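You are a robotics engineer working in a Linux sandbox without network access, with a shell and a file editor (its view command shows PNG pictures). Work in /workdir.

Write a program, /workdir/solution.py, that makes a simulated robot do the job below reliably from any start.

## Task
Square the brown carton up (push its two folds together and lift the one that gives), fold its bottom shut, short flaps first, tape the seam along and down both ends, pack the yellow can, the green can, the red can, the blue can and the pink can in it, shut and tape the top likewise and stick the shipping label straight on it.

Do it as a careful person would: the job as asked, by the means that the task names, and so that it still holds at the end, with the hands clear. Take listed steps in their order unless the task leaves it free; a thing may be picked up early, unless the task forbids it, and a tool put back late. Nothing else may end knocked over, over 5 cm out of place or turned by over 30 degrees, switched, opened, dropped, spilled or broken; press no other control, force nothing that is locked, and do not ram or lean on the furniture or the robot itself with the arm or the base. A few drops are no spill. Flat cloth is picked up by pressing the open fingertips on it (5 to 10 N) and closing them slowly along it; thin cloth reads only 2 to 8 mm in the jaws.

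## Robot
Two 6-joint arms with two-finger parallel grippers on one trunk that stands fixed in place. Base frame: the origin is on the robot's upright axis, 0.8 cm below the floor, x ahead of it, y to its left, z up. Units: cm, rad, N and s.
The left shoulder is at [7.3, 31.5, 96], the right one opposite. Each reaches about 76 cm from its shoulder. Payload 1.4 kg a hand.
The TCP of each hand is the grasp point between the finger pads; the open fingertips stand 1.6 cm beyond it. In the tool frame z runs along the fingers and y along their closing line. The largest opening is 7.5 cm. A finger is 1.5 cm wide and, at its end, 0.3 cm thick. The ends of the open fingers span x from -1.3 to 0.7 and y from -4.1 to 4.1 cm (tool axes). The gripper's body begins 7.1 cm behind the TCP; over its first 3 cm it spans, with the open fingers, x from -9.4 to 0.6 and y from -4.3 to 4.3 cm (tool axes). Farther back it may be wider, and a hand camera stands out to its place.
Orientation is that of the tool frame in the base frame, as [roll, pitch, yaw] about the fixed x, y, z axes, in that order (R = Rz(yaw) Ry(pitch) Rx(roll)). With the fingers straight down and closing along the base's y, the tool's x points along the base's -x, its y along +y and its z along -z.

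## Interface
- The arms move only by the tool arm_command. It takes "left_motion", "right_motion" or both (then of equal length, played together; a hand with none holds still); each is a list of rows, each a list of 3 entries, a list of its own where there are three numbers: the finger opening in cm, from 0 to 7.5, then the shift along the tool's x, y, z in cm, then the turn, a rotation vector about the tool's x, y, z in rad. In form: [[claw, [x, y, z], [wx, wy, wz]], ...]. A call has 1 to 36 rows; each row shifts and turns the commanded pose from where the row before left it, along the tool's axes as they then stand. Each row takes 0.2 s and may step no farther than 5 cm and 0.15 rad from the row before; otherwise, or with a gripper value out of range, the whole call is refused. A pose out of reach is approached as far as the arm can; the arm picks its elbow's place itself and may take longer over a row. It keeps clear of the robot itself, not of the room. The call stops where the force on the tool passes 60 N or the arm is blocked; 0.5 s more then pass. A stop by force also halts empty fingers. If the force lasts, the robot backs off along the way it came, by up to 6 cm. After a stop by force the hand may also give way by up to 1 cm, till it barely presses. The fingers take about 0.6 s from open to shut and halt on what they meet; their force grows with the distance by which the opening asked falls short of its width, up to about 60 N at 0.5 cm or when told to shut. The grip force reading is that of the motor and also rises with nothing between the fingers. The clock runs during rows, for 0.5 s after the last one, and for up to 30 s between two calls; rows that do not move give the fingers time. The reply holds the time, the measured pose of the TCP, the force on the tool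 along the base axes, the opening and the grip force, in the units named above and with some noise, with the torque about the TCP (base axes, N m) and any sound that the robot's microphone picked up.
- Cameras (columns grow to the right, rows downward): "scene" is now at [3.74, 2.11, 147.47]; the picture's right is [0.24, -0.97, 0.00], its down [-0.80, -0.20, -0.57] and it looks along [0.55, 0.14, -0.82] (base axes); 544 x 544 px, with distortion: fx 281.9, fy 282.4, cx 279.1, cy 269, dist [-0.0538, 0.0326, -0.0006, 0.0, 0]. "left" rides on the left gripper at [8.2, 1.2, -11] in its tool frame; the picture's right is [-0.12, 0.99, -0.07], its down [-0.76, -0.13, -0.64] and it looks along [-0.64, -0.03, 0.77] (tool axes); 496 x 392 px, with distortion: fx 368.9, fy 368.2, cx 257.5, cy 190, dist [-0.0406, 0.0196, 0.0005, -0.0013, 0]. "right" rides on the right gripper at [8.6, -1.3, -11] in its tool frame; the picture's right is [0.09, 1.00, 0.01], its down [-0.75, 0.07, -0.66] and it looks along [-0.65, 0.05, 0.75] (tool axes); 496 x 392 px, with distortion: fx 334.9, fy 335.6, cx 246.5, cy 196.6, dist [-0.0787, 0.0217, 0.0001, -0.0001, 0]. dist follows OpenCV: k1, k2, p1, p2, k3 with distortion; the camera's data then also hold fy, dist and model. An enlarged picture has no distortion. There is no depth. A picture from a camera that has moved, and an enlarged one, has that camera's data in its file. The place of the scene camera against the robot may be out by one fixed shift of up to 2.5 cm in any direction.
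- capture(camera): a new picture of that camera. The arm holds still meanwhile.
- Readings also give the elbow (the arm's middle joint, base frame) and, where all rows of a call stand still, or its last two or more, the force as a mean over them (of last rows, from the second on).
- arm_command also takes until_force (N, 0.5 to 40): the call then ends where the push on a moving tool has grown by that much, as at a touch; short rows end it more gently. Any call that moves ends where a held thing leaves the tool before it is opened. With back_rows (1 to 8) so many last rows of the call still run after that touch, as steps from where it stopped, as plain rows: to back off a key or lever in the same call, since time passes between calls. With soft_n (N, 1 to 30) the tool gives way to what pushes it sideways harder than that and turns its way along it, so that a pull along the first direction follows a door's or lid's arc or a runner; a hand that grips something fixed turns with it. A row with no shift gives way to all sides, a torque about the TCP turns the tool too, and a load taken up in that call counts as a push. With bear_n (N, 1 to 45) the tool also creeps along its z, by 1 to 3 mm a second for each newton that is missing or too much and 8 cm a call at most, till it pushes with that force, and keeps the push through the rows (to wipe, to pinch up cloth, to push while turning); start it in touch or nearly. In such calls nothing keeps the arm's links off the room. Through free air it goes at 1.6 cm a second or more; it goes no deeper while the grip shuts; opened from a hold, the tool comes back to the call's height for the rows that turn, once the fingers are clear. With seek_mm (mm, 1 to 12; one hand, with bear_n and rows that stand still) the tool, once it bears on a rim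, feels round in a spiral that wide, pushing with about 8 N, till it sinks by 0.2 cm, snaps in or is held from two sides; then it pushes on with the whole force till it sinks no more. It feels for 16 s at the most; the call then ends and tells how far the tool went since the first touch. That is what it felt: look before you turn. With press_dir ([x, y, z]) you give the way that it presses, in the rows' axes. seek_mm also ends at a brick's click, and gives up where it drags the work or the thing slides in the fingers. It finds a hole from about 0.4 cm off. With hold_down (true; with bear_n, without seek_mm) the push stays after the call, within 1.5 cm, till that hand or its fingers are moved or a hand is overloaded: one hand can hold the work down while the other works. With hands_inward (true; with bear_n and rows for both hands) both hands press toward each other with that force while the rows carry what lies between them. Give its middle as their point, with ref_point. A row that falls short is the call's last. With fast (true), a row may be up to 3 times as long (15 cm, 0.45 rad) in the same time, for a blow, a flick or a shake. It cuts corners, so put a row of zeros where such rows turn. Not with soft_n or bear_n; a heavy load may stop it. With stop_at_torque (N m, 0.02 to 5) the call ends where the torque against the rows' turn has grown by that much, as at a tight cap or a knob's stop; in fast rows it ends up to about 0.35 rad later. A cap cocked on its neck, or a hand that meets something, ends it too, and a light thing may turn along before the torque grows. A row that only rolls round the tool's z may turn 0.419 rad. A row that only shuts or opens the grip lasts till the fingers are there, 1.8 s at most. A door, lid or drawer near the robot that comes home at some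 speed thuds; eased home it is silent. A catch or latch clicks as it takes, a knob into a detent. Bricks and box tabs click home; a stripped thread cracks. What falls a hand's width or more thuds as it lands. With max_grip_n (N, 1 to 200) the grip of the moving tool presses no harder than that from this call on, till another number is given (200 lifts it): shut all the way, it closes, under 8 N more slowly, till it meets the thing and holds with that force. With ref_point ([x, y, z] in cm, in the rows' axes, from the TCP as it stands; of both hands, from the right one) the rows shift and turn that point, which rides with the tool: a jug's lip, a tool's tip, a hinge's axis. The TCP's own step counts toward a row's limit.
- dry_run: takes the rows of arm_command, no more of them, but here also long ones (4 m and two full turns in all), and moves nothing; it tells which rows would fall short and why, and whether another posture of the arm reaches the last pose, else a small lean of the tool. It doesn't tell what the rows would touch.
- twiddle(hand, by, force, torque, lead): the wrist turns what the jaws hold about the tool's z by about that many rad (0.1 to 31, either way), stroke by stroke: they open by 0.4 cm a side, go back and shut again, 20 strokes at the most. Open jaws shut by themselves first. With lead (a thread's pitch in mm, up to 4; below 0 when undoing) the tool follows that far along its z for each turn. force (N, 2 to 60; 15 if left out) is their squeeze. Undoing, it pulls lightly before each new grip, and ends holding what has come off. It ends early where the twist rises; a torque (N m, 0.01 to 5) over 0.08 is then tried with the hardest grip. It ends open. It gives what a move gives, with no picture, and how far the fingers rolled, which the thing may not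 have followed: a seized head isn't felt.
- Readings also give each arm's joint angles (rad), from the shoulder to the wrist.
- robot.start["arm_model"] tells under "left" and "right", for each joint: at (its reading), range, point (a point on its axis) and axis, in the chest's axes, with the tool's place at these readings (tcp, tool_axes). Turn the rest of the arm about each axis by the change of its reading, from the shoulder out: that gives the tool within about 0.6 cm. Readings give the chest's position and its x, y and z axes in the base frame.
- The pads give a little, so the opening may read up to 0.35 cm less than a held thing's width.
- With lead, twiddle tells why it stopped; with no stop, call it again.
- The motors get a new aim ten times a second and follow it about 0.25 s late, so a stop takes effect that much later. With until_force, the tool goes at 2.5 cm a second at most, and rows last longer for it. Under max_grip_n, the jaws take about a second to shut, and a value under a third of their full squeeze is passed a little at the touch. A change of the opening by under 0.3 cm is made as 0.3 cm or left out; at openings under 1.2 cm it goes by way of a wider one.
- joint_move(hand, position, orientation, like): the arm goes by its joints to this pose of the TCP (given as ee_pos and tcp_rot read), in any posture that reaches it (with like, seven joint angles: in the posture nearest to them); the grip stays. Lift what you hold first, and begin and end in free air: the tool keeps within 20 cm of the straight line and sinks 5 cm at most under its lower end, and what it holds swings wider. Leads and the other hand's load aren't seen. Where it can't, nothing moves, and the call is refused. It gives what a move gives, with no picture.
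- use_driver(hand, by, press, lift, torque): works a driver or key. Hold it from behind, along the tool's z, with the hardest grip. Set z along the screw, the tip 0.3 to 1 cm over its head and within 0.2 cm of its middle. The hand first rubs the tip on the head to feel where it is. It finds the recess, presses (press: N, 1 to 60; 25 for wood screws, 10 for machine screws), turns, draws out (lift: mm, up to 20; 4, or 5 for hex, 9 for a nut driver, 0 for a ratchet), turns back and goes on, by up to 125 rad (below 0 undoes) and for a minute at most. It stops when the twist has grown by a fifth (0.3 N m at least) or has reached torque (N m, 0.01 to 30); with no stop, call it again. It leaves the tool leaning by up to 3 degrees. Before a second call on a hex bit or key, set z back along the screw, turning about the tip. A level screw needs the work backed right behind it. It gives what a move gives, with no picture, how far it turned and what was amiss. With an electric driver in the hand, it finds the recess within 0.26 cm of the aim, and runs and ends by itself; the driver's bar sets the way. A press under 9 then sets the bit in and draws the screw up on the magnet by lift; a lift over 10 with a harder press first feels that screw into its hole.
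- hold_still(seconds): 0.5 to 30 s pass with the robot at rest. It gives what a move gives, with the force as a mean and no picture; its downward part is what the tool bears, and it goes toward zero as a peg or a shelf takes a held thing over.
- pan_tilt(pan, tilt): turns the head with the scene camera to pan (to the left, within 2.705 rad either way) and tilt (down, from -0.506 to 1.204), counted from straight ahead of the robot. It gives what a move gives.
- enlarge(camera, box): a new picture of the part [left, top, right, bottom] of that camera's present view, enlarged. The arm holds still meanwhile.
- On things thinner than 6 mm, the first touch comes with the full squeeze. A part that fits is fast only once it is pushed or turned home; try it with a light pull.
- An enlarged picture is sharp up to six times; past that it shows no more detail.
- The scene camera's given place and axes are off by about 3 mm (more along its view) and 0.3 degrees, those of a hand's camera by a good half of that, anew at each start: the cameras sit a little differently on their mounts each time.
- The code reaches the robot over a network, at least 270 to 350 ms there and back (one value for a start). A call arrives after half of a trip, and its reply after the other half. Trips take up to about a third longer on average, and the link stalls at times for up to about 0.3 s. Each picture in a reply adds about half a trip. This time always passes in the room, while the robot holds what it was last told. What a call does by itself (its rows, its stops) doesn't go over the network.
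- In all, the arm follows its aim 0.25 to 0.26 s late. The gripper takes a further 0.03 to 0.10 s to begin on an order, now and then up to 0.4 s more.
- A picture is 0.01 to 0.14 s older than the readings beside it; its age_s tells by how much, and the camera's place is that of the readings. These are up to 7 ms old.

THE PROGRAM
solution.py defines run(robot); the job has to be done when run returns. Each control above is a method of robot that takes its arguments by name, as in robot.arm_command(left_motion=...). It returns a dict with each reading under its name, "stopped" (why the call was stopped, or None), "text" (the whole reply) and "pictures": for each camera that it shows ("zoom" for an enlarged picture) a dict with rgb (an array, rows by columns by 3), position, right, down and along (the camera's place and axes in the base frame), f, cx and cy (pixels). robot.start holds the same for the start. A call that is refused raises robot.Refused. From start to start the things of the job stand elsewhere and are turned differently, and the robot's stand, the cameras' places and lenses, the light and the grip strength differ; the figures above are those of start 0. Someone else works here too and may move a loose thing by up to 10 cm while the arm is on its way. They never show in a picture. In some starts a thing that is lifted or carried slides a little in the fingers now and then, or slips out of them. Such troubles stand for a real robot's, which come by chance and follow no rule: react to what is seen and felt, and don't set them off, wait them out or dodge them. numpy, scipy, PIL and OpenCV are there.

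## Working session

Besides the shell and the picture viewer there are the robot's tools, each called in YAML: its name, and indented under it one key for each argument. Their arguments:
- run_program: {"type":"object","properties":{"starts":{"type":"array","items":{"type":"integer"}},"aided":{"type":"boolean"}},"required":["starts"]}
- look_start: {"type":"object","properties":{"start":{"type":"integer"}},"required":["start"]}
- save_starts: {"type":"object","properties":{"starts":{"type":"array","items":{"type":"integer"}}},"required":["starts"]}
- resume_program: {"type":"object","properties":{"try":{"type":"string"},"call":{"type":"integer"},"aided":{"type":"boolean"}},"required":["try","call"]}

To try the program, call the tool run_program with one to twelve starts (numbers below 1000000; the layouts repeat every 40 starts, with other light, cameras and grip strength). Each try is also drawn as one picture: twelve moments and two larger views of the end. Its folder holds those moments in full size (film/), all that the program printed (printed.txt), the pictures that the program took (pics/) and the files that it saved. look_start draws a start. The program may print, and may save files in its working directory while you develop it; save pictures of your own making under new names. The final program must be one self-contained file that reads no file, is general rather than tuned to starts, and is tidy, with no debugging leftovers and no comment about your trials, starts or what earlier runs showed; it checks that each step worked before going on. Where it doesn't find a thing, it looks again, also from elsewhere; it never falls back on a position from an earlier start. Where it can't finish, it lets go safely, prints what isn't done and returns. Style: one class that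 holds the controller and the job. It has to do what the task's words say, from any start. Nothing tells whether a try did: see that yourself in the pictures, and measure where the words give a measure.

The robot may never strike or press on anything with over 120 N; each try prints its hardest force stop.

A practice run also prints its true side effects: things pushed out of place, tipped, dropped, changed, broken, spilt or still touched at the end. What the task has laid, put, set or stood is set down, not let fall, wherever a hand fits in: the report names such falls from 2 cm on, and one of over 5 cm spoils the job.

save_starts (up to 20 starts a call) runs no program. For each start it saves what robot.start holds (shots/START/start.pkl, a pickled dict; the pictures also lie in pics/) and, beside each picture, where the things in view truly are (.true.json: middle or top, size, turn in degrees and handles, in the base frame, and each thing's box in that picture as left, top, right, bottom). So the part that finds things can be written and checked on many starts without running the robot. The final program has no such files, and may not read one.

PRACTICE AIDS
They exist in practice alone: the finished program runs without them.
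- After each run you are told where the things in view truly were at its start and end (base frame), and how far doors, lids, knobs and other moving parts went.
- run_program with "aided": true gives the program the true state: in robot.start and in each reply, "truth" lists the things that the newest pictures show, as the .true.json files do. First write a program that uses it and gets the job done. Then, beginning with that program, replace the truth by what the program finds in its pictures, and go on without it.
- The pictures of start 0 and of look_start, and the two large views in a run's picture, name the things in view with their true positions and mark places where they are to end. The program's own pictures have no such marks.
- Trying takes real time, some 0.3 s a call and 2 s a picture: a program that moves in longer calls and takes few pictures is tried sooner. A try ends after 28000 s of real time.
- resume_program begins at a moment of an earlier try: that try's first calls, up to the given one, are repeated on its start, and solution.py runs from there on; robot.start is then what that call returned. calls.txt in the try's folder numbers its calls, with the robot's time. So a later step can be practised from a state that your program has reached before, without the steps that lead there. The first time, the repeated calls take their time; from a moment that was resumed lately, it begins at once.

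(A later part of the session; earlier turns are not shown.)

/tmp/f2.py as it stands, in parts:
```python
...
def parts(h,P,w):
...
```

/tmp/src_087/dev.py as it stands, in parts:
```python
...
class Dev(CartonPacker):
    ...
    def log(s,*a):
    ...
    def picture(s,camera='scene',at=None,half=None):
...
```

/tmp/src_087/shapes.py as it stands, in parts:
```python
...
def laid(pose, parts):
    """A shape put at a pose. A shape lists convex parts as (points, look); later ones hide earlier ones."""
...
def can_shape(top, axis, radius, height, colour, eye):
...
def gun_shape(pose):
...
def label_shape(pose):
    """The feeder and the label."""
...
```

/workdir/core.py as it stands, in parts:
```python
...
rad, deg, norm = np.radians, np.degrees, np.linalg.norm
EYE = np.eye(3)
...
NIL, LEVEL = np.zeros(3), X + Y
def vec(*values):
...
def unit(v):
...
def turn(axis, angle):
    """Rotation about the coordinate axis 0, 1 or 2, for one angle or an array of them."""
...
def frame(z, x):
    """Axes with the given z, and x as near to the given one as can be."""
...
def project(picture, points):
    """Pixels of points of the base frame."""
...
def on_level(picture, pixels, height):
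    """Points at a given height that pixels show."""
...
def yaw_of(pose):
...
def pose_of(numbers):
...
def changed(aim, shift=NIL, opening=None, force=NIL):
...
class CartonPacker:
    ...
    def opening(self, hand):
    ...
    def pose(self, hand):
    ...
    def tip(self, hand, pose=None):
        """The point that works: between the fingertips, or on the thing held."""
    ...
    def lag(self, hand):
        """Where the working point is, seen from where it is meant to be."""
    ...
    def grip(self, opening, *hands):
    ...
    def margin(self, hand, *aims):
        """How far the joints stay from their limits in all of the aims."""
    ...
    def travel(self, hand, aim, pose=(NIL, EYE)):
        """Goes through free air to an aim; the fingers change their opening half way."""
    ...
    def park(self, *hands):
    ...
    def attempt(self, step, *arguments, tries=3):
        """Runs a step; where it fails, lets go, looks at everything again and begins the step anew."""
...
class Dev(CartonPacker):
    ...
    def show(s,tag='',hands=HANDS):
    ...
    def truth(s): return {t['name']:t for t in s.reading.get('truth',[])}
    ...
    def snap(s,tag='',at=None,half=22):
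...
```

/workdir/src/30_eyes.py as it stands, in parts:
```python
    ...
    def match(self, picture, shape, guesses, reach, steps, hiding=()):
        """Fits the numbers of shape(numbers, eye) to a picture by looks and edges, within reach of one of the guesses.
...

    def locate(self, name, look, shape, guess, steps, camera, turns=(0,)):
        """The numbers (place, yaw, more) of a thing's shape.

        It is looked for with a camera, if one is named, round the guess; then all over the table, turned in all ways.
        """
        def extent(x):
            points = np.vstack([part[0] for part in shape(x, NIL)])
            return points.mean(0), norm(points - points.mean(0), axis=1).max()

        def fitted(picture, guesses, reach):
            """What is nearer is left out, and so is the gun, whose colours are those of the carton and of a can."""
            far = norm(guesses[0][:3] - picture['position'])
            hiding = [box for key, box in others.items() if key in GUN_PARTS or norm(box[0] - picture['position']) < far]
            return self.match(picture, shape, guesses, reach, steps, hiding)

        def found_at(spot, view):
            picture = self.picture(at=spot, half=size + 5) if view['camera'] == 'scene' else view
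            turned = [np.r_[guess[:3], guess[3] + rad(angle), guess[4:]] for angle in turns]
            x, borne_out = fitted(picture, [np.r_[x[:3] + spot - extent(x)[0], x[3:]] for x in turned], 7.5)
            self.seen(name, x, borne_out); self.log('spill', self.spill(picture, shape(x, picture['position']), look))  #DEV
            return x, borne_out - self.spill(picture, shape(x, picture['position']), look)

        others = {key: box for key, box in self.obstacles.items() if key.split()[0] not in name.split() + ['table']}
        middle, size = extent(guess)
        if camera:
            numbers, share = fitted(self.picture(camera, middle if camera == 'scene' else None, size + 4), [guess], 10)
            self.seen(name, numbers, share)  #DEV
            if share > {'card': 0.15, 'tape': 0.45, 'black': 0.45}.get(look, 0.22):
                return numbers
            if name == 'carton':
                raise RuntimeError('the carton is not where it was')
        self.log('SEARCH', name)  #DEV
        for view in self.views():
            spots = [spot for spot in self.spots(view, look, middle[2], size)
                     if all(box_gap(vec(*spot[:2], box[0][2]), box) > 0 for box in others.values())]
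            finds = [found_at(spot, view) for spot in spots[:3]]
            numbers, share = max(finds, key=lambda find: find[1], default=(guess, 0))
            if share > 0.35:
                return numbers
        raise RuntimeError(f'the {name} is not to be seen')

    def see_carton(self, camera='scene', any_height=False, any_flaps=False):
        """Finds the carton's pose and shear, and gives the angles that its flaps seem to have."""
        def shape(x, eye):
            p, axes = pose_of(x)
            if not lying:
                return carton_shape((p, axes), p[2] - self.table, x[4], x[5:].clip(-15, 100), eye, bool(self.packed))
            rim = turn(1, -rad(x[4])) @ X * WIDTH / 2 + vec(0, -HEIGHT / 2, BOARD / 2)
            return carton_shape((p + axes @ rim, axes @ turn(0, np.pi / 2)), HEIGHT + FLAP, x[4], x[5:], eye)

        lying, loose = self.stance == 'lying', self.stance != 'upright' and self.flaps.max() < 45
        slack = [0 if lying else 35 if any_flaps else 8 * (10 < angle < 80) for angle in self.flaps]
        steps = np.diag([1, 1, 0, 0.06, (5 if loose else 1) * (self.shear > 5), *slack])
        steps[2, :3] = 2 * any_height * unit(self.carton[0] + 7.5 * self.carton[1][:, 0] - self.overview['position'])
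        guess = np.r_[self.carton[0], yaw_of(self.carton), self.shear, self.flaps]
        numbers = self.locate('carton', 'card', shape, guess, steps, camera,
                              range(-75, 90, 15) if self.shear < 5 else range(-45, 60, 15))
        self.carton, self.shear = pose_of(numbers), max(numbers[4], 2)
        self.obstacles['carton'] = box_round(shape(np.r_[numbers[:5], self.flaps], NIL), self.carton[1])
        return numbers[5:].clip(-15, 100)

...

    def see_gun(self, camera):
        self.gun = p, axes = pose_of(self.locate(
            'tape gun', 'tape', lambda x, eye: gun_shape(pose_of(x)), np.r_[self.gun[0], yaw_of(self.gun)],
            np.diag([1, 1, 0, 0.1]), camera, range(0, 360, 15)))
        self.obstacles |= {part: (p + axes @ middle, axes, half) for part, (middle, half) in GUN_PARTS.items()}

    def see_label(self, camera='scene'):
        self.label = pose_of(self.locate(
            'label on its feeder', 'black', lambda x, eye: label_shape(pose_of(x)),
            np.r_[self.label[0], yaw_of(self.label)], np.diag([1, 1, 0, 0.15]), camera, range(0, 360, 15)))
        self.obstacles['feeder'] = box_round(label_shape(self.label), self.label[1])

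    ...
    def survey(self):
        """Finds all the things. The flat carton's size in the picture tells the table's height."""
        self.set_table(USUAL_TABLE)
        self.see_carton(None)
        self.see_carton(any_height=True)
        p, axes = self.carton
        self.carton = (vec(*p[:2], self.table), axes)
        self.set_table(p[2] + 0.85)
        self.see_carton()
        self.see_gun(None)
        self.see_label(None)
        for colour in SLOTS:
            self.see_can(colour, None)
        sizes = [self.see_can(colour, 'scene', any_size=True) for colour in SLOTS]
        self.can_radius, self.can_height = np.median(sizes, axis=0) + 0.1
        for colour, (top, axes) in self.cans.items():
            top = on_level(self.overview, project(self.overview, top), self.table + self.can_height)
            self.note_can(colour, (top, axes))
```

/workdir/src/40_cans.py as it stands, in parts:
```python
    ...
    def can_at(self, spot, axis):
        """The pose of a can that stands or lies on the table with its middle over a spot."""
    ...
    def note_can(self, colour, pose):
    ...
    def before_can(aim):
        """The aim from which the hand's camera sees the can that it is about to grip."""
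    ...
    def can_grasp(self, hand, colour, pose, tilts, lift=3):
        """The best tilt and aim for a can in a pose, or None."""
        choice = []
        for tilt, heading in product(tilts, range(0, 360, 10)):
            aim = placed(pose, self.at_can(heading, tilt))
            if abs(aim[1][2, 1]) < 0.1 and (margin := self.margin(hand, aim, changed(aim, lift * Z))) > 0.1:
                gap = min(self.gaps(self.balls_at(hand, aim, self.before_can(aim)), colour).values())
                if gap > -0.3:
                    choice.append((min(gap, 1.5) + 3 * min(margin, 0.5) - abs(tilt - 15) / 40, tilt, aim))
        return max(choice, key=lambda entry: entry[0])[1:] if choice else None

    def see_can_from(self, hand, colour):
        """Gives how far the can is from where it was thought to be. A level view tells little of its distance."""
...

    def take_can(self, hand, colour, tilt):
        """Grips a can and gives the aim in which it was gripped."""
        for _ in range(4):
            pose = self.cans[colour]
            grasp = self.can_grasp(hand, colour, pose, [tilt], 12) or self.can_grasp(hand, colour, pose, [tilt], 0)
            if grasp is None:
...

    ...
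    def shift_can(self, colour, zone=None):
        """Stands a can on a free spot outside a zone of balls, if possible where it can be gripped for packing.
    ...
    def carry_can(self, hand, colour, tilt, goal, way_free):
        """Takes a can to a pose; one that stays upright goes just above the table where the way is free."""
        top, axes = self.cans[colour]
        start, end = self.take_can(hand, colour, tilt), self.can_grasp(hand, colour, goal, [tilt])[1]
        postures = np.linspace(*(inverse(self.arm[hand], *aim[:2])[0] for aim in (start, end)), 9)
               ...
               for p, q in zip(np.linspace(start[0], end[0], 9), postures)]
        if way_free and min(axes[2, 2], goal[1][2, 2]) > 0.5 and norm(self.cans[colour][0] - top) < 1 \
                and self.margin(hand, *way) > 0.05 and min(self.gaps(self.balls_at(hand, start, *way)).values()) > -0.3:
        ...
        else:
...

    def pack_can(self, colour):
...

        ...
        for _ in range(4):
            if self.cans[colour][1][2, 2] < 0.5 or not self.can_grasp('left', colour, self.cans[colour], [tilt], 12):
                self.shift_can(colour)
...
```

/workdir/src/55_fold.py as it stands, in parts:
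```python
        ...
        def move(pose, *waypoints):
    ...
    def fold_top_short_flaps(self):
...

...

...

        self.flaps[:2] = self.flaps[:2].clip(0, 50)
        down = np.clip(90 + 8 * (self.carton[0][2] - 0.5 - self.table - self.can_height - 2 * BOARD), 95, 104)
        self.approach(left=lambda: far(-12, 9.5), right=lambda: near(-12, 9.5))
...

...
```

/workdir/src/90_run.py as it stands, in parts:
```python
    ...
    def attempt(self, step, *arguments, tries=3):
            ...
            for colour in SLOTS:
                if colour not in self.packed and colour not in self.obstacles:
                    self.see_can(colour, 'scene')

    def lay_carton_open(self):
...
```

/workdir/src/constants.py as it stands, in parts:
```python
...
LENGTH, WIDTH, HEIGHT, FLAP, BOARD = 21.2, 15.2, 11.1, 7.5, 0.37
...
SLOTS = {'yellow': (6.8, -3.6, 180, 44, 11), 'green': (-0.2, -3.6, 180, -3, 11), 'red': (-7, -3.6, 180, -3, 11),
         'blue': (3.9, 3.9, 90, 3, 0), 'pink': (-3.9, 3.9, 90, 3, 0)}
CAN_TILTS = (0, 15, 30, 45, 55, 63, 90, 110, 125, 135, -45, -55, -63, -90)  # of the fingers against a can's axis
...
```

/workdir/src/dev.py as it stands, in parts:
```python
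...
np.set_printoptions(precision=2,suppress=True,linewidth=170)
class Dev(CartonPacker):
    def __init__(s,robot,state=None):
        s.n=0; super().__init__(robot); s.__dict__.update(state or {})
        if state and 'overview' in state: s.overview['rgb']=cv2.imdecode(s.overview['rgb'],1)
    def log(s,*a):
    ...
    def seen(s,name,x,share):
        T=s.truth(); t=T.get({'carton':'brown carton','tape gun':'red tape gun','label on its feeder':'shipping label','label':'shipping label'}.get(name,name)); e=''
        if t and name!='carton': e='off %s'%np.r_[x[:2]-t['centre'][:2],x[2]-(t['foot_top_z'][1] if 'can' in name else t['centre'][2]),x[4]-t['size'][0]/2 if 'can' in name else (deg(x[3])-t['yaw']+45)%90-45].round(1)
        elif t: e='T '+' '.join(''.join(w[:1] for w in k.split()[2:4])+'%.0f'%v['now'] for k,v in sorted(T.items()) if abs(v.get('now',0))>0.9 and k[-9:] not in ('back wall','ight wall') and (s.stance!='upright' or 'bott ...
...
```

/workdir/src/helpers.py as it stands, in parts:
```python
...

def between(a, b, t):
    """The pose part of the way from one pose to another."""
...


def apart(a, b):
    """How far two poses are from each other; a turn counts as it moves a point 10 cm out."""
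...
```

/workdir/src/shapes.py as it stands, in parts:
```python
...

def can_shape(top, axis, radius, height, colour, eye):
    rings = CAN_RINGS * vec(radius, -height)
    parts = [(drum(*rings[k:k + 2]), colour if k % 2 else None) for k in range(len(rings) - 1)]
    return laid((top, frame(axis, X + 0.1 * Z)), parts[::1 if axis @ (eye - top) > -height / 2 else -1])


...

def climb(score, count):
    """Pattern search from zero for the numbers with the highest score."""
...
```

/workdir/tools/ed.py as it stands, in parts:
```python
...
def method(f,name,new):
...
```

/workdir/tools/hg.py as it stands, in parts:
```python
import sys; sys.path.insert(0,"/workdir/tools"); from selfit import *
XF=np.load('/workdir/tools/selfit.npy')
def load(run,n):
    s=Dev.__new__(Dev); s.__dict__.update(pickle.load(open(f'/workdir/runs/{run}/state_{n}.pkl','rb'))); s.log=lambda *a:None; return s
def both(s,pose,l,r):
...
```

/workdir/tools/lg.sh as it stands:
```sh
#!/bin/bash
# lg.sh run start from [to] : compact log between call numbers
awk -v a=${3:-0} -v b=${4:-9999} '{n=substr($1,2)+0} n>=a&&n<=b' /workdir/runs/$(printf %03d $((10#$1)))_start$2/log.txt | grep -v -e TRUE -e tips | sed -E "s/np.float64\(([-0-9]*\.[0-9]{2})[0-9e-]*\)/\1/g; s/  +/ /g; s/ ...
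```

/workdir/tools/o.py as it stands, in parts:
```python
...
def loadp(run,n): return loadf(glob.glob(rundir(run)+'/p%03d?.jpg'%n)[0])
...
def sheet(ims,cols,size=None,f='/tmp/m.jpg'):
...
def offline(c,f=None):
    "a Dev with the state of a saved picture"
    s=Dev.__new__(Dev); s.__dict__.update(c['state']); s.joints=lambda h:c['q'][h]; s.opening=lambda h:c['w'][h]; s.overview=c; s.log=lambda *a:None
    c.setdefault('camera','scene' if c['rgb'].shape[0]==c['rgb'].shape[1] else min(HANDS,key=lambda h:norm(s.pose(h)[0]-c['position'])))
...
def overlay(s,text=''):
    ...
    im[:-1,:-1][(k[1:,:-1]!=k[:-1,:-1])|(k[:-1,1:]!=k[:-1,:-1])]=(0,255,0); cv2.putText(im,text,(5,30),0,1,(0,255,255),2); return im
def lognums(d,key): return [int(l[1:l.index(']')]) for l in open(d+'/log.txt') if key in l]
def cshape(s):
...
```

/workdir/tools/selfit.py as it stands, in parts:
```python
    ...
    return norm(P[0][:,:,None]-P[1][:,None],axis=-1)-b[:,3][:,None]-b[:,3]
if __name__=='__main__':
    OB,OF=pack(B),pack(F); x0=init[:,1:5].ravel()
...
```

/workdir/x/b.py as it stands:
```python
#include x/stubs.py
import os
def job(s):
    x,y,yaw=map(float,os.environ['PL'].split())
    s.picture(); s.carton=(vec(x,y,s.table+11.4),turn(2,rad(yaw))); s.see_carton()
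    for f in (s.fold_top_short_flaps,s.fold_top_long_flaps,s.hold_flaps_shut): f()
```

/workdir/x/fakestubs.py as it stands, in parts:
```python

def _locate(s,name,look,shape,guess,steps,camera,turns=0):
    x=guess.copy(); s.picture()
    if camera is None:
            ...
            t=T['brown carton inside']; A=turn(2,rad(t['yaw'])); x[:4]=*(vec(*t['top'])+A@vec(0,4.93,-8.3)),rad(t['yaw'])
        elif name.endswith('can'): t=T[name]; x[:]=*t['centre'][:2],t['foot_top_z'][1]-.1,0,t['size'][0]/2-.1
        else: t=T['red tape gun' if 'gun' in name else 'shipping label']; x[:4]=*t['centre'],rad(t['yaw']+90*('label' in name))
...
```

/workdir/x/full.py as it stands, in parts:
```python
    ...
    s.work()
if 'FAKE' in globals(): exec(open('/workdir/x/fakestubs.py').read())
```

```bash
cd /workdir; python3 - <<'E'
import sys; sys.path.insert(0,'tools'); from ed import *
sub('55_fold.py',"(self.carton[0][2] - 0.5 - self.table - self.can_height - 2 * BOARD)","(HEIGHT - 2 * BOARD - 0.5 - self.can_height)")
method('30_eyes.py','see_can','''
    def see_can(self, colour, camera, any_size=False, any_lean=False):
        """Finds a can, and gives its radius and height."""
        def axis_of(x):
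            return turn(2, x[3]) @ X if x[4] else Z

        def shape(x, eye):
            top, axes = self.can_at(x, axis_of(x))
            return can_shape((top + (x[6] - self.can_height) * Z, axes), x[5], x[6], colour, eye)

        top, axes = self.cans.get(colour) or self.can_at(NIL, Z)
        guess = np.r_[top - axes[:, 2] * self.can_height / 2, np.arctan2(axes[1, 2], axes[0, 2]), axes[2, 2] < 0.5,
                      self.can_radius, self.can_height]
        steps = np.diag([2, 2, 0, 0.2 * any_lean, 0, 0.7 * any_size, 0])
        steps[2, (0, 1, 6)] = 3 * any_size * unit(top - self.overview['position'])
        upright, lying = (np.r_[guess[:4], lies, guess[5:]] for lies in (0, 1))
        guesses = [upright] + turned(lying, range(0, 360, 20)) if any_lean else [guess]
        numbers = self.locate(f'{colour} can', colour, shape, guesses, steps, camera)
        self.note_can(colour, self.can_at(numbers, axis_of(numbers)))
        return numbers[5:]
''')
sub('30_eyes.py',"def locate(self, name, look, shape, guess, steps, camera, turns=(0,)):","def locate(self, name, look, shape, guesses, steps, camera):",
"It is looked for with a camera, if one is named, round the guess; then all over the table, turned in all ways.","It is looked for round the first guess, if a camera is named; then all over the table, in all the guesses.",
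"""        def fitted(picture, guesses, reach):""","""        def fitted(picture, starts, reach):""",
"far = norm(guesses[0][:3] - picture['position'])\n            hiding","far = norm(starts[0][:3] - picture['position'])\n            hiding",
"return self.match(picture, shape, guesses, reach, steps, hiding)","return self.match(picture, shape, starts, reach, steps, hiding)",
"""            turned = [np.r_[guess[:3], guess[3] + rad(angle), guess[4:]] for angle in turns]
""","","for x in turned], 7.5)","for x in guesses], 7.5)",
"extent(guess)\n","extent(guesses[0])\n",
"""            numbers, share = fitted(self.picture(camera, middle if camera == 'scene' else None, size + 4), [guess], 10)
""","""            picture = self.picture(camera, middle if camera == 'scene' else None, size + 4)
            numbers, share = fitted(picture, guesses[:1], 10)
""","default=(guess, 0))","default=(None, 0))",
"""        numbers = self.locate('carton', 'card', shape, guess, steps, camera,
                              range(-75, 90, 15) if self.shear < 5 else range(-45, 60, 15))
""","""        most = 75 if self.shear < 5 else 45
        numbers = self.locate('carton', 'card', shape, turned(guess, range(-most, most + 1, 15)), steps, camera)
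""",
"""        self.gun = p, axes = pose_of(self.locate(
            'tape gun', 'tape', lambda x, eye: gun_shape(pose_of(x)), np.r_[self.gun[0], yaw_of(self.gun)],
            np.diag([1, 1, 0, 0.1]), camera, range(0, 360, 15)))
""","""        self.gun = p, axes = self.see_rigid('tape gun', 'tape', gun_shape, self.gun, camera, 0.1)
""","""        self.label = pose_of(self.locate(
            'label on its feeder', 'black', lambda x, eye: label_shape(pose_of(x)),
            np.r_[self.label[0], yaw_of(self.label)], np.diag([1, 1, 0, 0.15]), camera, range(0, 360, 15)))
""","""        self.label = self.see_rigid('label on its feeder', 'black', label_shape, self.label, camera, 0.15)
""","    def see_gun(self, camera):","""    def see_rigid(self, name, look, shape, pose, camera, spin):
        guesses = turned(np.r_[pose[0], yaw_of(pose)], range(0, 360, 15))
        steps = np.diag([1, 1, 0, spin])
        return pose_of(self.locate(name, look, lambda x, eye: shape(pose_of(x)), guesses, steps, camera))

    def see_gun(self, camera):""",
"""        for colour, (top, axes) in self.cans.items():
            top = on_level(self.overview, project(self.overview, top), self.table + self.can_height)
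            self.note_can(colour, (top, axes))
""","""        for colour, (_, height) in zip(SLOTS, sizes):
            pixel = project(self.overview, vec(*self.cans[colour][0][:2], self.table + height))
            self.note_can(colour, (on_level(self.overview, pixel, self.table + self.can_height), EYE))
""")
sub('shapes.py',"""def can_shape(top, axis, radius, height, colour, eye):""","""def can_shape(pose, radius, height, colour, eye):""",
"""    return laid((top, frame(axis, X + 0.1 * Z)), parts[::1 if axis @ (eye - top) > -height / 2 else -1])""",
"""    return laid(pose, parts[::1 if pose[1][:, 2] @ (eye - pose[0]) > -height / 2 else -1])""",
"def climb(",'''def turned(guess, angles):
    """Copies of a guess with other yaws, the least turned first."""
    return [np.r_[guess[:3], guess[3] + rad(angle), guess[4:]] for angle in sorted(angles, key=abs)]


def climb(''')
sub('90_run.py',"""                if colour not in self.packed and colour not in self.obstacles:
                    self.see_can(colour, 'scene')
""","""                if colour not in self.packed and (colour not in self.obstacles or colour in arguments):
                    self.see_can(colour, None, any_lean=True)
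""")
sub('dev.py',"x[2]-(t['foot_top_z'][1] if 'can' in name else t['centre'][2]),x[4]-t['size'][0]/2 if 'can' in name","x[6]-t['size'][2] if 'can' in name else x[2]-t['centre'][2],t['tilt'] if 'can' in name",
"s.__dict__.update(state or {})\n","s.__dict__.update(state or {}); upgrade(s)\n",
"class Dev(","""def upgrade(s):
    for k,v in s.cans.items():
        if not isinstance(v,tuple):
            s.cans[k]=v,EYE
            s.can_height=v[2]-s.table if k not in getattr(s,'packed',[]) else v[2]-s.carton[0][2]+HEIGHT-2*BOARD
class Dev(""")
sub('tools/o.py',"s.__dict__.update(c['state']);","s.can_height=9; s.__dict__.update(c['state']); upgrade(s);")
sub('tools/hg.py',"s.log=lambda","upgrade(s); s.log=lambda")
sub('x/fakestubs.py',"shape,guess,steps,camera,turns=0):\n    x=guess.copy()","shape,guess,steps,camera):\n    x=guess[0].copy()","x[:]=*t['centre'][:2],t['foot_top_z'][1]-.1,0,t['size'][0]/2-.1","x[:]=*t['centre'],0,0,t['size'][0]/2-.1,t['size'][2]-.1; s.can_radius,s.can_height=x[5:]")
E
grep -n "can_shape\|at_can\|see_can" src/*.py | grep -v "def \|40_cans" | cut -c1-150; python3 tools/b.py x/full.py
cat > tools/tl.py <<'E'
import sys; sys.path.insert(0,"/workdir/tools"); from o import *
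import time
def test(d,n,colour):
    c=loadp(d,n); s=offline(c); s.picture=lambda *a,**k:c; t=c['truth'][colour+' can']
    s.views=lambda:[c]; s.spots=lambda *a:[vec(*t['centre'])+vec(2,1,0)]
    r=[]; s.seen=lambda name,x,share:r.append((x,share))
    try: s.see_can(colour,None,any_lean=True)
    except RuntimeError as e: print(e)
    x,share=r[0]; return s,x,share,t
if __name__=='__main__':
    ims=[]
    for a in (('101_start198',336,'yellow'),('101_start225',425,'pink')):
        t0=time.time(); s,x,share,t=test(*a); print(a,x,deg(x[3]),share,t['centre'],t['yaw'],time.time()-t0); ims.append(overlay(s))
    bad=0; N=0
    for d in sorted(glob.glob('runs/10[01]_start*'))[int(sys.argv[1])::2]:
        L=[(int(l[1:l.index(']')]),l.split()[2]) for l in open(d+'/log.txt') if ' can [' in l]
        L=[(n,c) for n,c in L if os.path.exists(d+'/p%03dz.jpg'%n) and n<110]
        for c,n in {c:n for n,c in L}.items():
            try: s,x,share,t=test(d[5:],n,c)
            except KeyError: continue
            N+=1
            if x[4]: bad+=1; print(d,n,c,x,deg(x[3]),share); ims.append(overlay(s))
    print(N,bad); sheet(ims[:9],3,(400,400))
E
rm -f /tmp/m.jpg; time python3 tools/tl.py 0 2>&1 | tail -30 | cut -c1-170
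```

```text
src/30_eyes.py:169:            return can_shape((top + (x[6] - self.can_height) * Z, axes), x[5], x[6], colour, eye)
src/30_eyes.py:235:            self.see_can(colour, None)
src/30_eyes.py:236:        sizes = [self.see_can(colour, 'scene', any_size=True) for colour in SLOTS]
src/90_run.py:43:                    self.see_can(colour, None, any_lean=True)
('101_start198', 336, 'yellow') [64.78 35.98 78.81  0.08  1.    2.53  8.29] 4.6982539200727516 0.8142417891720083 [64.6, 36.1, 77.2] -88.0 1.021888256072998
('101_start225', 425, 'pink') [56.79 40.72 77.79  0.61  1.    2.75  8.88] 34.72878828479643 0.8558291791810353 [57.1, 40.6, 76.1] 123.0 0.9680883884429932
45 0
real	0m45.805s
user	0m45.506s
sys	0m0.109s
```

```bash
cd /workdir; cat > tools/tl2.py <<'E'
import sys; sys.path.insert(0,"/workdir/tools"); from hg import *; from o import *
import time
run,n,colour=sys.argv[1],int(sys.argv[2]),sys.argv[3]
s=load(run,n)
print({k:v[0].round() for k,v in s.cans.items() if k not in s.packed})
for x,y in eval(sys.argv[4]):
    row=[]; t0=time.time()
    for yaw in range(0,360,45):
        s.note_can(colour,s.can_at((x,y),turn(2,rad(yaw))@X)); seq=[]
        s.carry_can=lambda hand,colour,tilt,goal,free:(s.note_can(colour,goal),seq.append(hand[0].replace('l','')+str(tilt)+'LU'[int(goal[1][2,2]>.5)]))
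        try:
            for _ in range(5):
                if s.cans[colour][1][2,2]<.5 or not s.can_grasp('left',colour,s.cans[colour],SLOTS[colour][3:4],12): s.shift_can(colour)
        except RuntimeError: seq.append('X')
        row.append(','.join(seq))
    print(x,y,' | '.join(row),'%.0fs'%(time.time()-t0),flush=True)
E
timeout 280 python3 tools/tl2.py 101_start225 398 pink "[(33,35),(42,45),(50,35),(57,41),(64,36),(70,30),(68,15)]" 2>&1 | tail -12 | cut -c1-200
```

```text
{'pink': array([61., 39., 82.])}
33 35 63U | 63U | 45U | 55U | -90L,-55U | -63U | -90L,-55U | 63U 10s
42 45 90L,45U | 90L,45U | 63U | 45U | -55U | -45U | 45U | 63U 19s
50 35 90L,45U | 90L,45U | 63U | -45U | -45U | -63U | 63U | 90L,45U 23s
57 41 110L,55U | 110L,55U | -90L,-55U | -45U | -45U | -45U | 45U | 110L,55U 27s
64 36 125L,63U | 125L,63U | X | -45U | -45U | -45U | X | 125L,63U 14s
70 30 135L,63U | X | X | X | -45U | X | X | X 3s
68 15 X | X | X | -45U,15U | X | X | X | 135L,63U 4s
```

```bash
cd /workdir; python3 - <<'E'
import sys; sys.path.insert(0,'tools'); from ed import *
sub('40_cans.py',"""            if abs(aim[1][2, 1]) < 0.1 and (margin := self.margin(hand, aim, changed(aim, lift * Z))) > 0.1:
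""","""            askew, margin = abs(aim[1][2, 1]), self.margin(hand, aim, changed(aim, lift * Z))
            if askew < 0.6 and margin > 0.1:
""","- abs(tilt - 15) / 40, tilt","- abs(tilt - 15) / 40 - 4 * askew, tilt")
E
python3 tools/b.py; timeout 280 python3 tools/tl2.py 101_start225 398 pink "[(64,36),(70,30),(68,15)]" 2>&1 | tail -12 | cut -c1-200;  timeout 280 python3 tools/tl2.py 101_start198 316 yellow "[(35,30),(50,33),(64,36)]" 2>&1 | tail -12 | cut -c1-200
cat > x/ly.py <<'E'
def job(s):
    c=[k for k in SLOTS if k not in s.packed][0]
    s.see_can(c,None,any_lean=True)
    o=Dev.set_can_down
    def f(s,hand,colour,aim,opening):
        o(s,hand,colour,aim,opening); s.show('set',[hand]); s.snap('set',aim[0],15); s.log(s.truth()[colour+' can'],s.cans[colour][0])
    Dev.set_can_down=f
    s.attempt(s.pack_can,c)
E
python3 tools/b.py x/ly.py 101_start198 336
```

```text
{'pink': array([61., 39., 82.])}
64 36 125L,63U | 110L,45U | -63U | -45U | -45U | -45U | -55U | 90L,45U 21s
70 30 135L,63U | 110L,45U | -63U | -45U | -45U | -55U | -63U | 110L,45U 19s
68 15 125L,63U | X | -45U,15U | -45U,15U | -55U,15U | -45U,15U | -90L,-55U | 125L,63U 22s
{'yellow': array([59., 36., 83.]), 'green': array([38., 38., 83.]), 'red': array([30., 46., 83.]), 'blue': array([48., 42., 83.]), 'pink': array([61., 24., 83.])}
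35 30 63U | 90L,-55U | -90L,55U | -63U | -63U | -55U | -90L,55U | 63U 21s
50 33 90L,-55U | 90L,-55U | -63U | -90L,-45U | -45U | -63U | 63U | 90L,-55U 24s
64 36 125L,63U | 110L,-55U | -55U | -45U | -55U | -45U | -90L,-45U | 110L,-55U 31s
```

resume_program:
  try: "101_start198"
  call: 336
  aided: true

```text
start 198: the program ran to its end; ended at 847 s after 116 calls; force stops 0; side effects: yellow can was let fall 4 cm into its place; picture: runs/102_start198/film.png
truly, at the start (base frame, cm): brown carton middle [42.6, 4.3, 74.9], turned -87.0 degrees; yellow can middle [58.5, 36.0, 78.8], turned -33.0 degrees; brown carton inside top [37.7, 4.1, 82.5], turned -87.0 degrees; green can middle [43.1, 31.4, 78.8], turned 50.0 degrees; red can middle [30.8, 17.3, 78.8], turned -137.0 degrees; blue can middle [47.8, 19.1, 78.8], turned -32.0 degrees; pink can middle [60.8, 24.2, 78.8], turned -108.0 degrees; shipping label middle [56.7, -40.6, 82.2], turned -87.0 degrees; brown carton front bottom flap middle [33.3, 3.9, 74.9], turned to 0.0 degrees (shut 90.0, open 0.0); brown carton back bottom flap middle [34.0, -11.1, 75.8], turned to 0.0 degrees (shut 90.0, open 0.0); brown carton left bottom flap middle [33.5, 6.9, 75.5], turned to 0.0 degrees (shut 90.0, open 0.0); brown carton back wall middle [43.3, -10.7, 75.8], turned to 178.0 degrees (shut 90.0, open 0.0); brown carton left wall middle [42.5, 7.3, 75.5], turned to 2.0 degrees (shut 90.0, open 0.0); brown carton left top flap middle [51.5, 7.7, 75.5], turned to 0.0 degrees (shut 90.0, open 0.0); brown carton front top flap middle [52.0, 4.7, 74.9], turned to 0.0 degrees (shut 90.0, open 0.0); brown carton back top flap middle [52.7, -10.2, 75.8], turned to 0.0 degrees (shut 90.0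, open 0.0)
truly, at the end (base frame, cm): brown carton middle [35.7, 1.4, 80.4], turned 162.0 degrees; yellow can middle [64.6, 36.1, 77.2], turned -88.0 degrees; brown carton inside top [38.1, 8.7, 75.5], turned 162.0 degrees; green can middle [37.2, 37.9, 78.8], turned 20.0 degrees; red can middle [29.4, 46.0, 78.8], turned -107.0 degrees; blue can middle [47.4, 41.9, 78.8], turned -82.0 degrees; pink can middle [60.8, 24.2, 78.8], turned -108.0 degrees; shipping label middle [56.7, -40.6, 82.2], turned -87.0 degrees; red tape gun middle [40.1, -50.7, 77.6], turned -81.0 degrees; label feeder middle [59.3, -40.5, 78.4], turned -87.0 degrees; brown carton back top flap middle [39.9, 16.3, 89.8], turned to -0.2 degrees (shut 90.0, open 0.0); brown carton right top flap middle [27.7, 12.1, 89.4], turned to 0.5 degrees (shut 90.0, open 0.0)
truly, parts that move: brown carton front bottom flap turns from 90 (shut) to 0 (open) degrees: 0 at the start, -12.7 to 90.5 on the way, 90.3 at the end; brown carton back bottom flap turns from 90 (shut) to 0 (open) degrees: 0 at the start, -14.9 to 90.5 on the way, 90.4 at the end; brown carton left bottom flap turns from 90 (shut) to 0 (open) degrees: 0 at the start, 0 to 161.5 on the way, 92.4 at the end; brown carton back wall turns from 90 (shut) to 0 (open) degrees: 178 at the start, 45 to 178 on the way, 92.6 at the end; brown carton left wall turns from 90 (shut) to 0 (open) degrees: 2 at the start, 2 to 135 on the way, 87.4 at the end; brown carton left top flap turns from 90 (shut) to 0 (open) degrees: 0 at the start, -0.3 to 0 on the way, -0.3 at the end; brown carton front top flap turns from 90 (shut) to 0 (open) degrees: 0 at the start, -0.7 to 2.7 on the way, 1.3 at the end; brown carton back top flap turns from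 90 (shut) to 0 (open) degrees: 0 at the start, -1 to 3.3 on the way, -0.2 at the end
Trying again: the yellow can could not be gripped.
Trying again: the yellow can could not be gripped.
```

```bash
cd /workdir; W=150 tools/lg.sh 102 198 0 40 | head -30; rm -f /tmp/m.jpg; S=400 C=3 python3 tools/ov.py 102_start198 $(ls runs/102_start198/p*l.jpg | head -3 | sed 's/.*p0*\([0-9]*\)l.jpg/\1/') 2>&1 | tail -3; cat tools/ov.py
```

```text
>  - Can't parse 'center'. Sequence item with index 0 has a wrong type
>  - Can't parse 'center'. Sequence item with index 0 has a wrong type

# ov.py run n n.. : pictures with modelled fingertips and carton edges
import sys; sys.path.insert(0,"/workdir/tools"); from o import *
ims=[]; run=None
for n in sys.argv[1:]:
    if 'start' in n: run=n; continue
    c=loadp(run,int(n)); s=offline(c); im=np.uint8(255*(c['rgb'][...,::-1]/255.)**0.6)
    for h in HANDS:
        p,ax=s.pose(h); draw(im,c,[p+ax@vec(0,k*c['w'][h]/2,z) for k in(-1,1) for z in (1.6,0.6,-0.4,-1.4)],(0,255,255),1)
    if s.table: 
        for pts,_ in cshape(s)(np.r_[s.carton[0],yaw_of(s.carton),s.shear,s.flaps],c['position']): draw(im,c,pts,(0,255,0),1)
    cv2.putText(im,run[-2:]+' '+n,(5,20),0,.6,(0,255,255),1); ims.append(im)
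k=int(os.environ.get('S',520)); sheet(ims,min(len(ims),int(os.environ.get('C',3))),(k,k))
```

```bash
cd /workdir; head -24 runs/102_start198/log.txt | cut -c1-150; ls runs/102_start198/p*jpg | head -8
```

```text
[336] SEARCH yellow can
[338] see yellow can [64.8  36.   80.8   5.    1.    2.53  8.29] 0.81 off [ 0.2 -0.1 -0.  90. ]
[338] spill 0.0
[339] see yellow can [ 42.3   20.1   80.8  240.     1.     2.53   8.29] 0.01 off [-22.3 -16.   -0.   90. ]
[339] spill 0.22
[340] see yellow can [ 51.1   18.5   80.8  342.     1.     2.53   8.29] 0.0 off [-13.5 -17.6  -0.   90. ]
[340] spill 0.19
[340] CHECKPOINT pack_can yellow t 671.1
[342] see yellow can [65.3  36.4  77.2   5.    1.    2.53  8.29] 0.0 off [ 0.7  0.3 -0.  90. ]
[342] SEARCH yellow can
[345] see yellow can [64.8  36.   77.2   5.    1.    2.53  8.29] 0.82 off [ 0.2 -0.1 -0.  90. ]
[345] spill 0.0
[346] see yellow can [44.2  19.8  77.2   5.    1.    2.53  8.29] 0.0 off [-20.4 -16.3  -0.   90. ]
[346] spill 0.29
[348] see yellow can [64.3  36.2  77.2   5.    1.    2.53  8.29] 0.0 off [-0.3  0.1 -0.  90. ]
[348] SEARCH yellow can
[351] see yellow can [64.8  36.   77.2   5.    1.    2.53  8.29] 0.82 off [ 0.2 -0.1 -0.  90. ]
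[351] spill 0.0
[352] see yellow can [45.7  17.8  77.2   5.    1.    2.53  8.29] 0.0 off [-18.9 -18.3  -0.   90. ]
[352] spill 0.32
[353] see yellow can [53.8   0.6  77.2   5.    1.    2.53  8.29] 0.01 off [-10.8 -35.5  -0.   90. ]
[353] spill 0.1
[355] see yellow can [65.   36.5  77.2   5.    1.    2.53  8.29] 0.0 off [ 0.4  0.4 -0.  90. ]
[355] SEARCH yellow can
runs/102_start198/p337s.jpg
runs/102_start198/p338z.jpg
runs/102_start198/p339z.jpg
runs/102_start198/p340z.jpg
runs/102_start198/p342l.jpg
runs/102_start198/p344s.jpg
runs/102_start198/p345z.jpg
runs/102_start198/p346z.jpg
```

View /workdir/runs/102_start198/p342l.jpg

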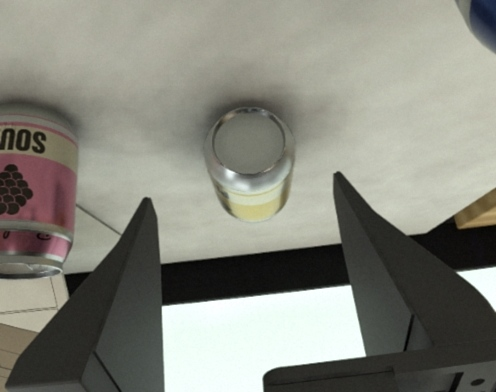

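```bash
cd /workdir; python3 - <<'E'
import sys; sys.path.insert(0,'tools'); from ed import *
method('40_cans.py','take_can','''
    def go_to_can(self, hand, colour, tilt):
        """Takes the hand before a can, following it if it has been moved, and gives the aim for gripping it."""
        for _ in range(4):
            pose = self.cans[colour]
            grasp = self.can_grasp(hand, colour, pose, [tilt], 12) or self.can_grasp(hand, colour, pose, [tilt], 0)
            if grasp is None:
                raise RuntimeError(f'the {colour} can is out of reach')
            self.travel(hand, self.before_can(grasp[1]))
            shift = self.see_can_from(hand, colour) if stands(pose) else NIL
            if norm(shift) < 1.5 and norm(self.tip(hand) - grasp[1][0]) < 10:
                return changed(grasp[1], shift)
        del self.obstacles[colour]
        raise RuntimeError(f'the {colour} can is not where it seemed to be')

    def take_can(self, hand, colour, tilt):
        """Grips a can and gives the aim in which it was gripped."""
        aim = self.go_to_can(hand, colour, tilt)
        top, middle = ((pose[0] - aim[0]) @ aim[1] for pose in (self.cans[colour], self.obstacles.pop(colour)))
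        self.move(**{hand: [changed(aim, 4.5 * Z), aim]})
        self.grip(0, hand)
        self.show('gripped', [hand])  #DEV
        if abs(self.opening(hand) - 2 * self.can_radius) > 0.8:
            raise RuntimeError(f'the fingers missed the {colour} can')
        axis = np.linspace(top, 2 * middle - top, 5)
        self.held[hand] = {'name': f'{colour} can', 'from': aim, 'middle': middle, 'tip': axis[4], 'weight': 2,
                           'balls': np.c_[axis[1:4], [self.can_radius + 0.4] * 3]}
        return aim
''')
sub('40_cans.py',"min(axes[2, 2], goal[1][2, 2]) > 0.5 and norm(self.cans[colour][0] - top) < 1","stands(pose) and stands(goal) and apart(self.cans[colour], pose) < 1",
"        top, axes = self.cans[colour]\n        start","        pose = self.cans[colour]\n        start",
"            if self.cans[colour][1][2, 2] < 0.5 or not self.can_grasp('left', colour, self.cans[colour], [tilt], 12):","            if not (stands(self.cans[colour]) and self.can_grasp('left', colour, self.cans[colour], [tilt], 12)):")
sub('helpers.py',"def between(","def stands(pose):\n    return pose[1][2, 2] > 0.5\n\n\ndef between(")
sub('90_run.py',"(colour not in self.obstacles or colour in arguments)","colour not in self.obstacles")
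E
python3 tools/b.py x/ly.py 101_start198 336
```

```text
(no output)
```

resume_program:
  try: "101_start198"
  call: 336
  aided: true

```text
start 198: the program ran to its end; ended at 799 s after 59 calls; force stops 0; side effects: none; picture: runs/103_start198/film.png
truly, at the start (base frame, cm): brown carton middle [42.6, 4.3, 74.9], turned -87.0 degrees; yellow can middle [58.5, 36.0, 78.8], turned -33.0 degrees; brown carton inside top [37.7, 4.1, 82.5], turned -87.0 degrees; green can middle [43.1, 31.4, 78.8], turned 50.0 degrees; red can middle [30.8, 17.3, 78.8], turned -137.0 degrees; blue can middle [47.8, 19.1, 78.8], turned -32.0 degrees; pink can middle [60.8, 24.2, 78.8], turned -108.0 degrees; shipping label middle [56.7, -40.6, 82.2], turned -87.0 degrees; brown carton front bottom flap middle [33.3, 3.9, 74.9], turned to 0.0 degrees (shut 90.0, open 0.0); brown carton back bottom flap middle [34.0, -11.1, 75.8], turned to 0.0 degrees (shut 90.0, open 0.0); brown carton left bottom flap middle [33.5, 6.9, 75.5], turned to 0.0 degrees (shut 90.0, open 0.0); brown carton back wall middle [43.3, -10.7, 75.8], turned to 178.0 degrees (shut 90.0, open 0.0); brown carton left wall middle [42.5, 7.3, 75.5], turned to 2.0 degrees (shut 90.0, open 0.0); brown carton left top flap middle [51.5, 7.7, 75.5], turned to 0.0 degrees (shut 90.0, open 0.0); brown carton front top flap middle [52.0, 4.7, 74.9], turned to 0.0 degrees (shut 90.0, open 0.0); brown carton back top flap middle [52.7, -10.2, 75.8], turned to 0.0 degrees (shut 90.0, open 0.0)
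truly, at the end (base frame, cm): brown carton middle [35.7, 1.4, 80.4], turned 162.0 degrees; yellow can middle [42.7, 4.2, 79.7], turned -12.0 degrees; brown carton inside top [38.1, 8.7, 75.5], turned 162.0 degrees; green can middle [37.2, 37.9, 78.8], turned 20.0 degrees; red can middle [29.4, 46.0, 78.8], turned -107.0 degrees; blue can middle [47.4, 41.9, 78.8], turned -82.0 degrees; pink can middle [60.8, 24.2, 78.8], turned -108.0 degrees; shipping label middle [56.7, -40.6, 82.2], turned -87.0 degrees; brown carton left top flap middle [48.0, 5.6, 89.4], turned to -0.3 degrees (shut 90.0, open 0.0); brown carton front top flap middle [35.8, 1.5, 89.8], turned to 1.3 degrees (shut 90.0, open 0.0); brown carton back top flap middle [39.9, 16.3, 89.8], turned to -0.2 degrees (shut 90.0, open 0.0); brown carton right top flap middle [27.7, 12.1, 89.4], turned to 0.5 degrees (shut 90.0, open 0.0); brown carton left wall middle [48.0, 5.6, 80.4], turned to 87.4 degrees (shut 90.0, open 0.0); brown carton back wall middle [39.9, 16.2, 80.4], turned to 92.6 degrees (shut 90.0, open 0.0); brown carton left bottom flap middle [44.3, 6.6, 75.3], turned to 91.5 degrees (shut 90.0, open 0.0); brown carton right wall middle [27.6, 12.1, 80.4], turned to 87.4 degrees (shut 90.0, open 0.0)
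truly, parts that move: brown carton front bottom flap turns from 90 (shut) to 0 (open) degrees: 0 at the start, 0 to 90.3 on the way, 90.3 at the end; brown carton back bottom flap turns from 90 (shut) to 0 (open) degrees: 0 at the start, 0 to 90.4 on the way, 90.4 at the end; brown carton left bottom flap turns from 90 (shut) to 0 (open) degrees: 0 at the start, 0 to 92.4 on the way, 91.5 at the end; brown carton back wall turns from 90 (shut) to 0 (open) degrees: 178 at the start, 92.6 to 178 on the way, 92.6 at the end; brown carton left wall turns from 90 (shut) to 0 (open) degrees: 2 at the start, 2 to 87.4 on the way, 87.4 at the end; brown carton left top flap turns from 90 (shut) to 0 (open) degrees: 0 at the start, -0.3 to 0 on the way, -0.3 at the end; brown carton front top flap turns from 90 (shut) to 0 (open) degrees: 0 at the start, 0 to 1.3 on the way, 1.3 at the end; brown carton back top flap turns from 90 (shut) to 0 (open) degrees: 0 at the start, -0.2 to 0 on the way, -0.2 at the end
Trying again: the yellow can slipped out of the hand.
```

```bash
cd /workdir; W=200 tools/lg.sh 103 198 340 500 | grep -v spill | head -30
```

```text
[340] see yellow can [47.3 1.2 80.8 100 1 2.53 8.29] 0.0 off [-17.3 -34.9 -0 90]
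[340] CP pack_can yellow t 671.1
[343] gripped | l [64.4 36.2 76.4] lag [-0.2 0.3 -0.4] F [-1 -0 1] w 5.04
[344] STOP stopped in row 7 (left hand): the held thing left the tool; the commanded pose is now the measured one
[344] TROUBLE the yellow can slipped out of the hand
[353] SEARCH carton
[355] see carton [38.1 8.9 86.2 -17 91 -1 1 0 0] 0.96 T 
[356] see carton [81.3 6.5 86.2 -18 90 -210 -210 -210 -210] 0.0 T 
[357] see carton [57.4 12.1 86.2 10 90 -5 101 4 82] 0.62 T 
[358] see carton [38.2 8.9 86.2 -18 91 -1 1 0 0] 0.96 T 
[358] SEARCH yellow can
[360] see yellow can [40.8 20.5 79.2 246 1 2.53 8.29] 0.0 off [-23.8 -14.9 -0 90]
[361] see yellow can [64.7 35.2 79.2 14 1 2.53 8.29] 0.79 off [0.1 -0.2 -0 90]
[362] see yellow can [49 0.5 77.2 6 0 2.53 8.29] 0.0 off [-15.6 -34.9 -0 90]
[362] CP pack_can yellow t 712.2
[365] gripped | l [64.9 35.1 76.3] lag [0.3 -0.1 -0.5] F [-2 -0 2] w 4.94
[369] set | l [49.8 31.9 76.6] lag [-0.2 -0.2 -0.1] F [-0 0 -0] w 7.5
[370] {'name': 'yellow can', 'centre': [49.4, 31.4, 77.2], 'size': [5.1, 5.1, 8.3], 'yaw': 180.0, 'tilt': 90, 'foot_top_z': [74.3, 80.1]} [50 27.85 77.23]
[374] gripped | l [49.8 31.6 76.4] lag [-0.2 0.1 -0.3] F [-0 -0 0] w 4.94
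[378] set | l [50 28 78.5] lag [-0.5 -0 -0.9] F [-1 0 2] w 7.5
[379] {'name': 'yellow can', 'centre': [48.9, 28.1, 78.8], 'size': [5.1, 5.1, 8.3], 'yaw': -8.0, 'tilt': 0, 'foot_top_z': [74.7, 82.9]} [50 28 82.99]
[382] see yellow can [49.7 28 78.8 0 0 2.53 8.29] 0.9 off [0.8 -0.1 -0 0]
[384] gripped | l [50 28 79] lag [-0.2 0.1 -0.6] F [-4 0 4] w 4.98
[387] see carton [38.2 8.9 86.2 -18 91 -1 1 0 0] 0.91 T ft1 lw87
[391] in | l [44.2 3 79] lag [0.6 -0.4 0.7] F [0 -0 -1] w 4.98
[393] set | l [43.9 4.6 80.4] lag [-0.4 0.4 -0.7] F [-1 0 2] w 5.87
[394] {'name': 'yellow can', 'centre': [42.7, 4.4, 79.9], 'size': [5.1, 5.1, 8.3], 'yaw': -17.0, 'tilt': 7, 'foot_top_z': [75.4, 84.4]} [44.07 4.91 82.88]
[394] set | l [43.9 4.6 80.4] lag [-0.4 0.4 -0.7] F [-1 0 2] w 5.87
[395] CP end t 799.0
```

```bash
cd /workdir; cat > x/ly2.py <<'E'
def job(s):
    c='pink'
    o=Dev.set_can_down
    def f(s,hand,colour,aim,opening):
        o(s,hand,colour,aim,opening); s.snap('set',aim[0],15); t=s.truth()[colour+' can']; s.log('SET',t['centre'],t['tilt'],t['yaw'],s.obstacles[colour][0],s.lag(hand))
    Dev.set_can_down=f
    o2=Dev.carry_can
    def g(s,*a): s.log('CARRY',a[2],a[3][1][:,2]); o2(s,*a)
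    Dev.carry_can=g
    def up():
        s.park('left'); del s.obstacles[c]; s.see_can(c,None,any_lean=True)
        while not stands(s.cans[c]): s.attempt(s.shift_can,c)
    up()
    for spot,yaw in (((58,38),180),((62,34),90),((36,42),225),((45,45),0)):
        goal=s.can_at(spot,turn(2,rad(yaw))@X)
        T=[t for t in CAN_TILTS if s.can_grasp('left',c,goal,[t]) and s.can_grasp('left',c,s.cans[c],[t])]
        if not T: s.log('skip',spot); continue
        s.attempt(s.carry_can,'left',c,T[0],goal,False); up()
    s.attempt(s.pack_can,c)
E
python3 tools/b.py x/ly2.py 101_start225 425
```

```text
(no output)
```

resume_program:
  try: "101_start225"
  call: 425
  aided: true

```text
start 225: the program ran to its end; ended at 1111 s after 101 calls; force stops 0; side effects: none; picture: runs/104_start225/film.png
truly, at the start (base frame, cm): brown carton middle [46.6, 5.3, 73.5], turned -68.0 degrees; yellow can middle [53.5, 24.7, 77.7], turned -34.0 degrees; brown carton inside top [42.0, 3.4, 81.1], turned -68.0 degrees; green can middle [40.3, 43.1, 77.7], turned 46.0 degrees; red can middle [77.4, 32.1, 77.7], turned -118.0 degrees; blue can middle [44.0, 27.2, 77.7], turned -77.0 degrees; pink can middle [61.6, 39.0, 77.7], turned -135.0 degrees; brown carton left bottom flap middle [37.1, 4.7, 74.1], turned to 0.0 degrees (shut 90.0, open 0.0); brown carton front bottom flap middle [37.9, 1.7, 73.5], turned to 0.0 degrees (shut 90.0, open 0.0); brown carton back bottom flap middle [43.6, -12.1, 74.4], turned to 0.0 degrees (shut 90.0, open 0.0); brown carton left wall middle [45.4, 8.1, 74.1], turned to 2.0 degrees (shut 90.0, open 0.0); brown carton back wall middle [52.3, -8.6, 74.4], turned to 178.0 degrees (shut 90.0, open 0.0); brown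 carton left top flap middle [53.7, 11.5, 74.1], turned to 0.0 degrees (shut 90.0, open 0.0); brown carton front top flap middle [55.2, 8.9, 73.5], turned to 0.0 degrees (shut 90.0, open 0.0); brown carton back top flap middle [60.9, -5.0, 74.4], turned to 0.0 degrees (shut 90.0, open 0.0); red tape gun middle [41.8, -35.1, 76.2], turned -93.0 degrees
truly, at the end (base frame, cm): brown carton middle [38.3, 1.6, 79.0], turned 162.0 degrees; yellow can middle [45.8, 4.7, 78.5], turned 29.0 degrees; brown carton inside top [40.6, 8.9, 74.1], turned 162.0 degrees; green can middle [39.2, 6.4, 78.1], turned -113.0 degrees; red can middle [32.2, 8.4, 78.5], turned -98.0 degrees; blue can middle [44.5, 11.6, 78.4], turned -82.0 degrees; pink can middle [37.6, 14.3, 78.4], turned -88.0 degrees; shipping label middle [57.3, -39.6, 80.8], turned -110.0 degrees; brown carton back top flap middle [42.4, 16.4, 88.4], turned to -0.2 degrees (shut 90.0, open 0.0); brown carton right top flap middle [30.1, 12.3, 88.0], turned to -0.2 degrees (shut 90.0, open 0.0); brown carton front top flap middle [38.3, 1.6, 88.4], turned to 1.0 degrees (shut 90.0, open 0.0); brown carton left top flap middle [50.6, 5.7, 88.0], turned to -1.1 degrees (shut 90.0, open 0.0); brown carton back wall middle [42.4, 16.4, 79.0], turned to 92.6 degrees (shut 90.0, open 0.0); brown carton right wall middle [30.2, 12.3, 79.0], turned to 87.4 degrees (shut 90.0, open 0.0); brown carton left wall middle [50.5, 5.7, 79.0], turned to 87.4 degrees (shut 90.0, open 0.0); brown carton right bottom flap middle [33.8, 11.2, 73.9], turned to 89.9 degrees (shut 90.0, open 0.0)
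truly, parts that move: brown carton left bottom flap turns from 90 (shut) to 0 (open) degrees: 0 at the start, -0.1 to 160.8 on the way, 89.9 at the end; brown carton front bottom flap turns from 90 (shut) to 0 (open) degrees: 0 at the start, -13.2 to 90.5 on the way, 90.2 at the end; brown carton back bottom flap turns from 90 (shut) to 0 (open) degrees: 0 at the start, -13.5 to 90.4 on the way, 90.2 at the end; brown carton left wall turns from 90 (shut) to 0 (open) degrees: 2 at the start, 2 to 135 on the way, 87.4 at the end; brown carton back wall turns from 90 (shut) to 0 (open) degrees: 178 at the start, 45 to 178 on the way, 92.6 at the end; brown carton left top flap turns from 90 (shut) to 0 (open) degrees: 0 at the start, -1.1 to 1.6 on the way, -1.1 at the end; brown carton front top flap turns from 90 (shut) to 0 (open) degrees: 0 at the start, -1.8 to 3.3 on the way, 1 at the end; brown carton back top flap turns from 90 (shut) to 0 (open) degrees: 0 at the start, -1.2 to 2.1 on the way, -0.2 at the end
```

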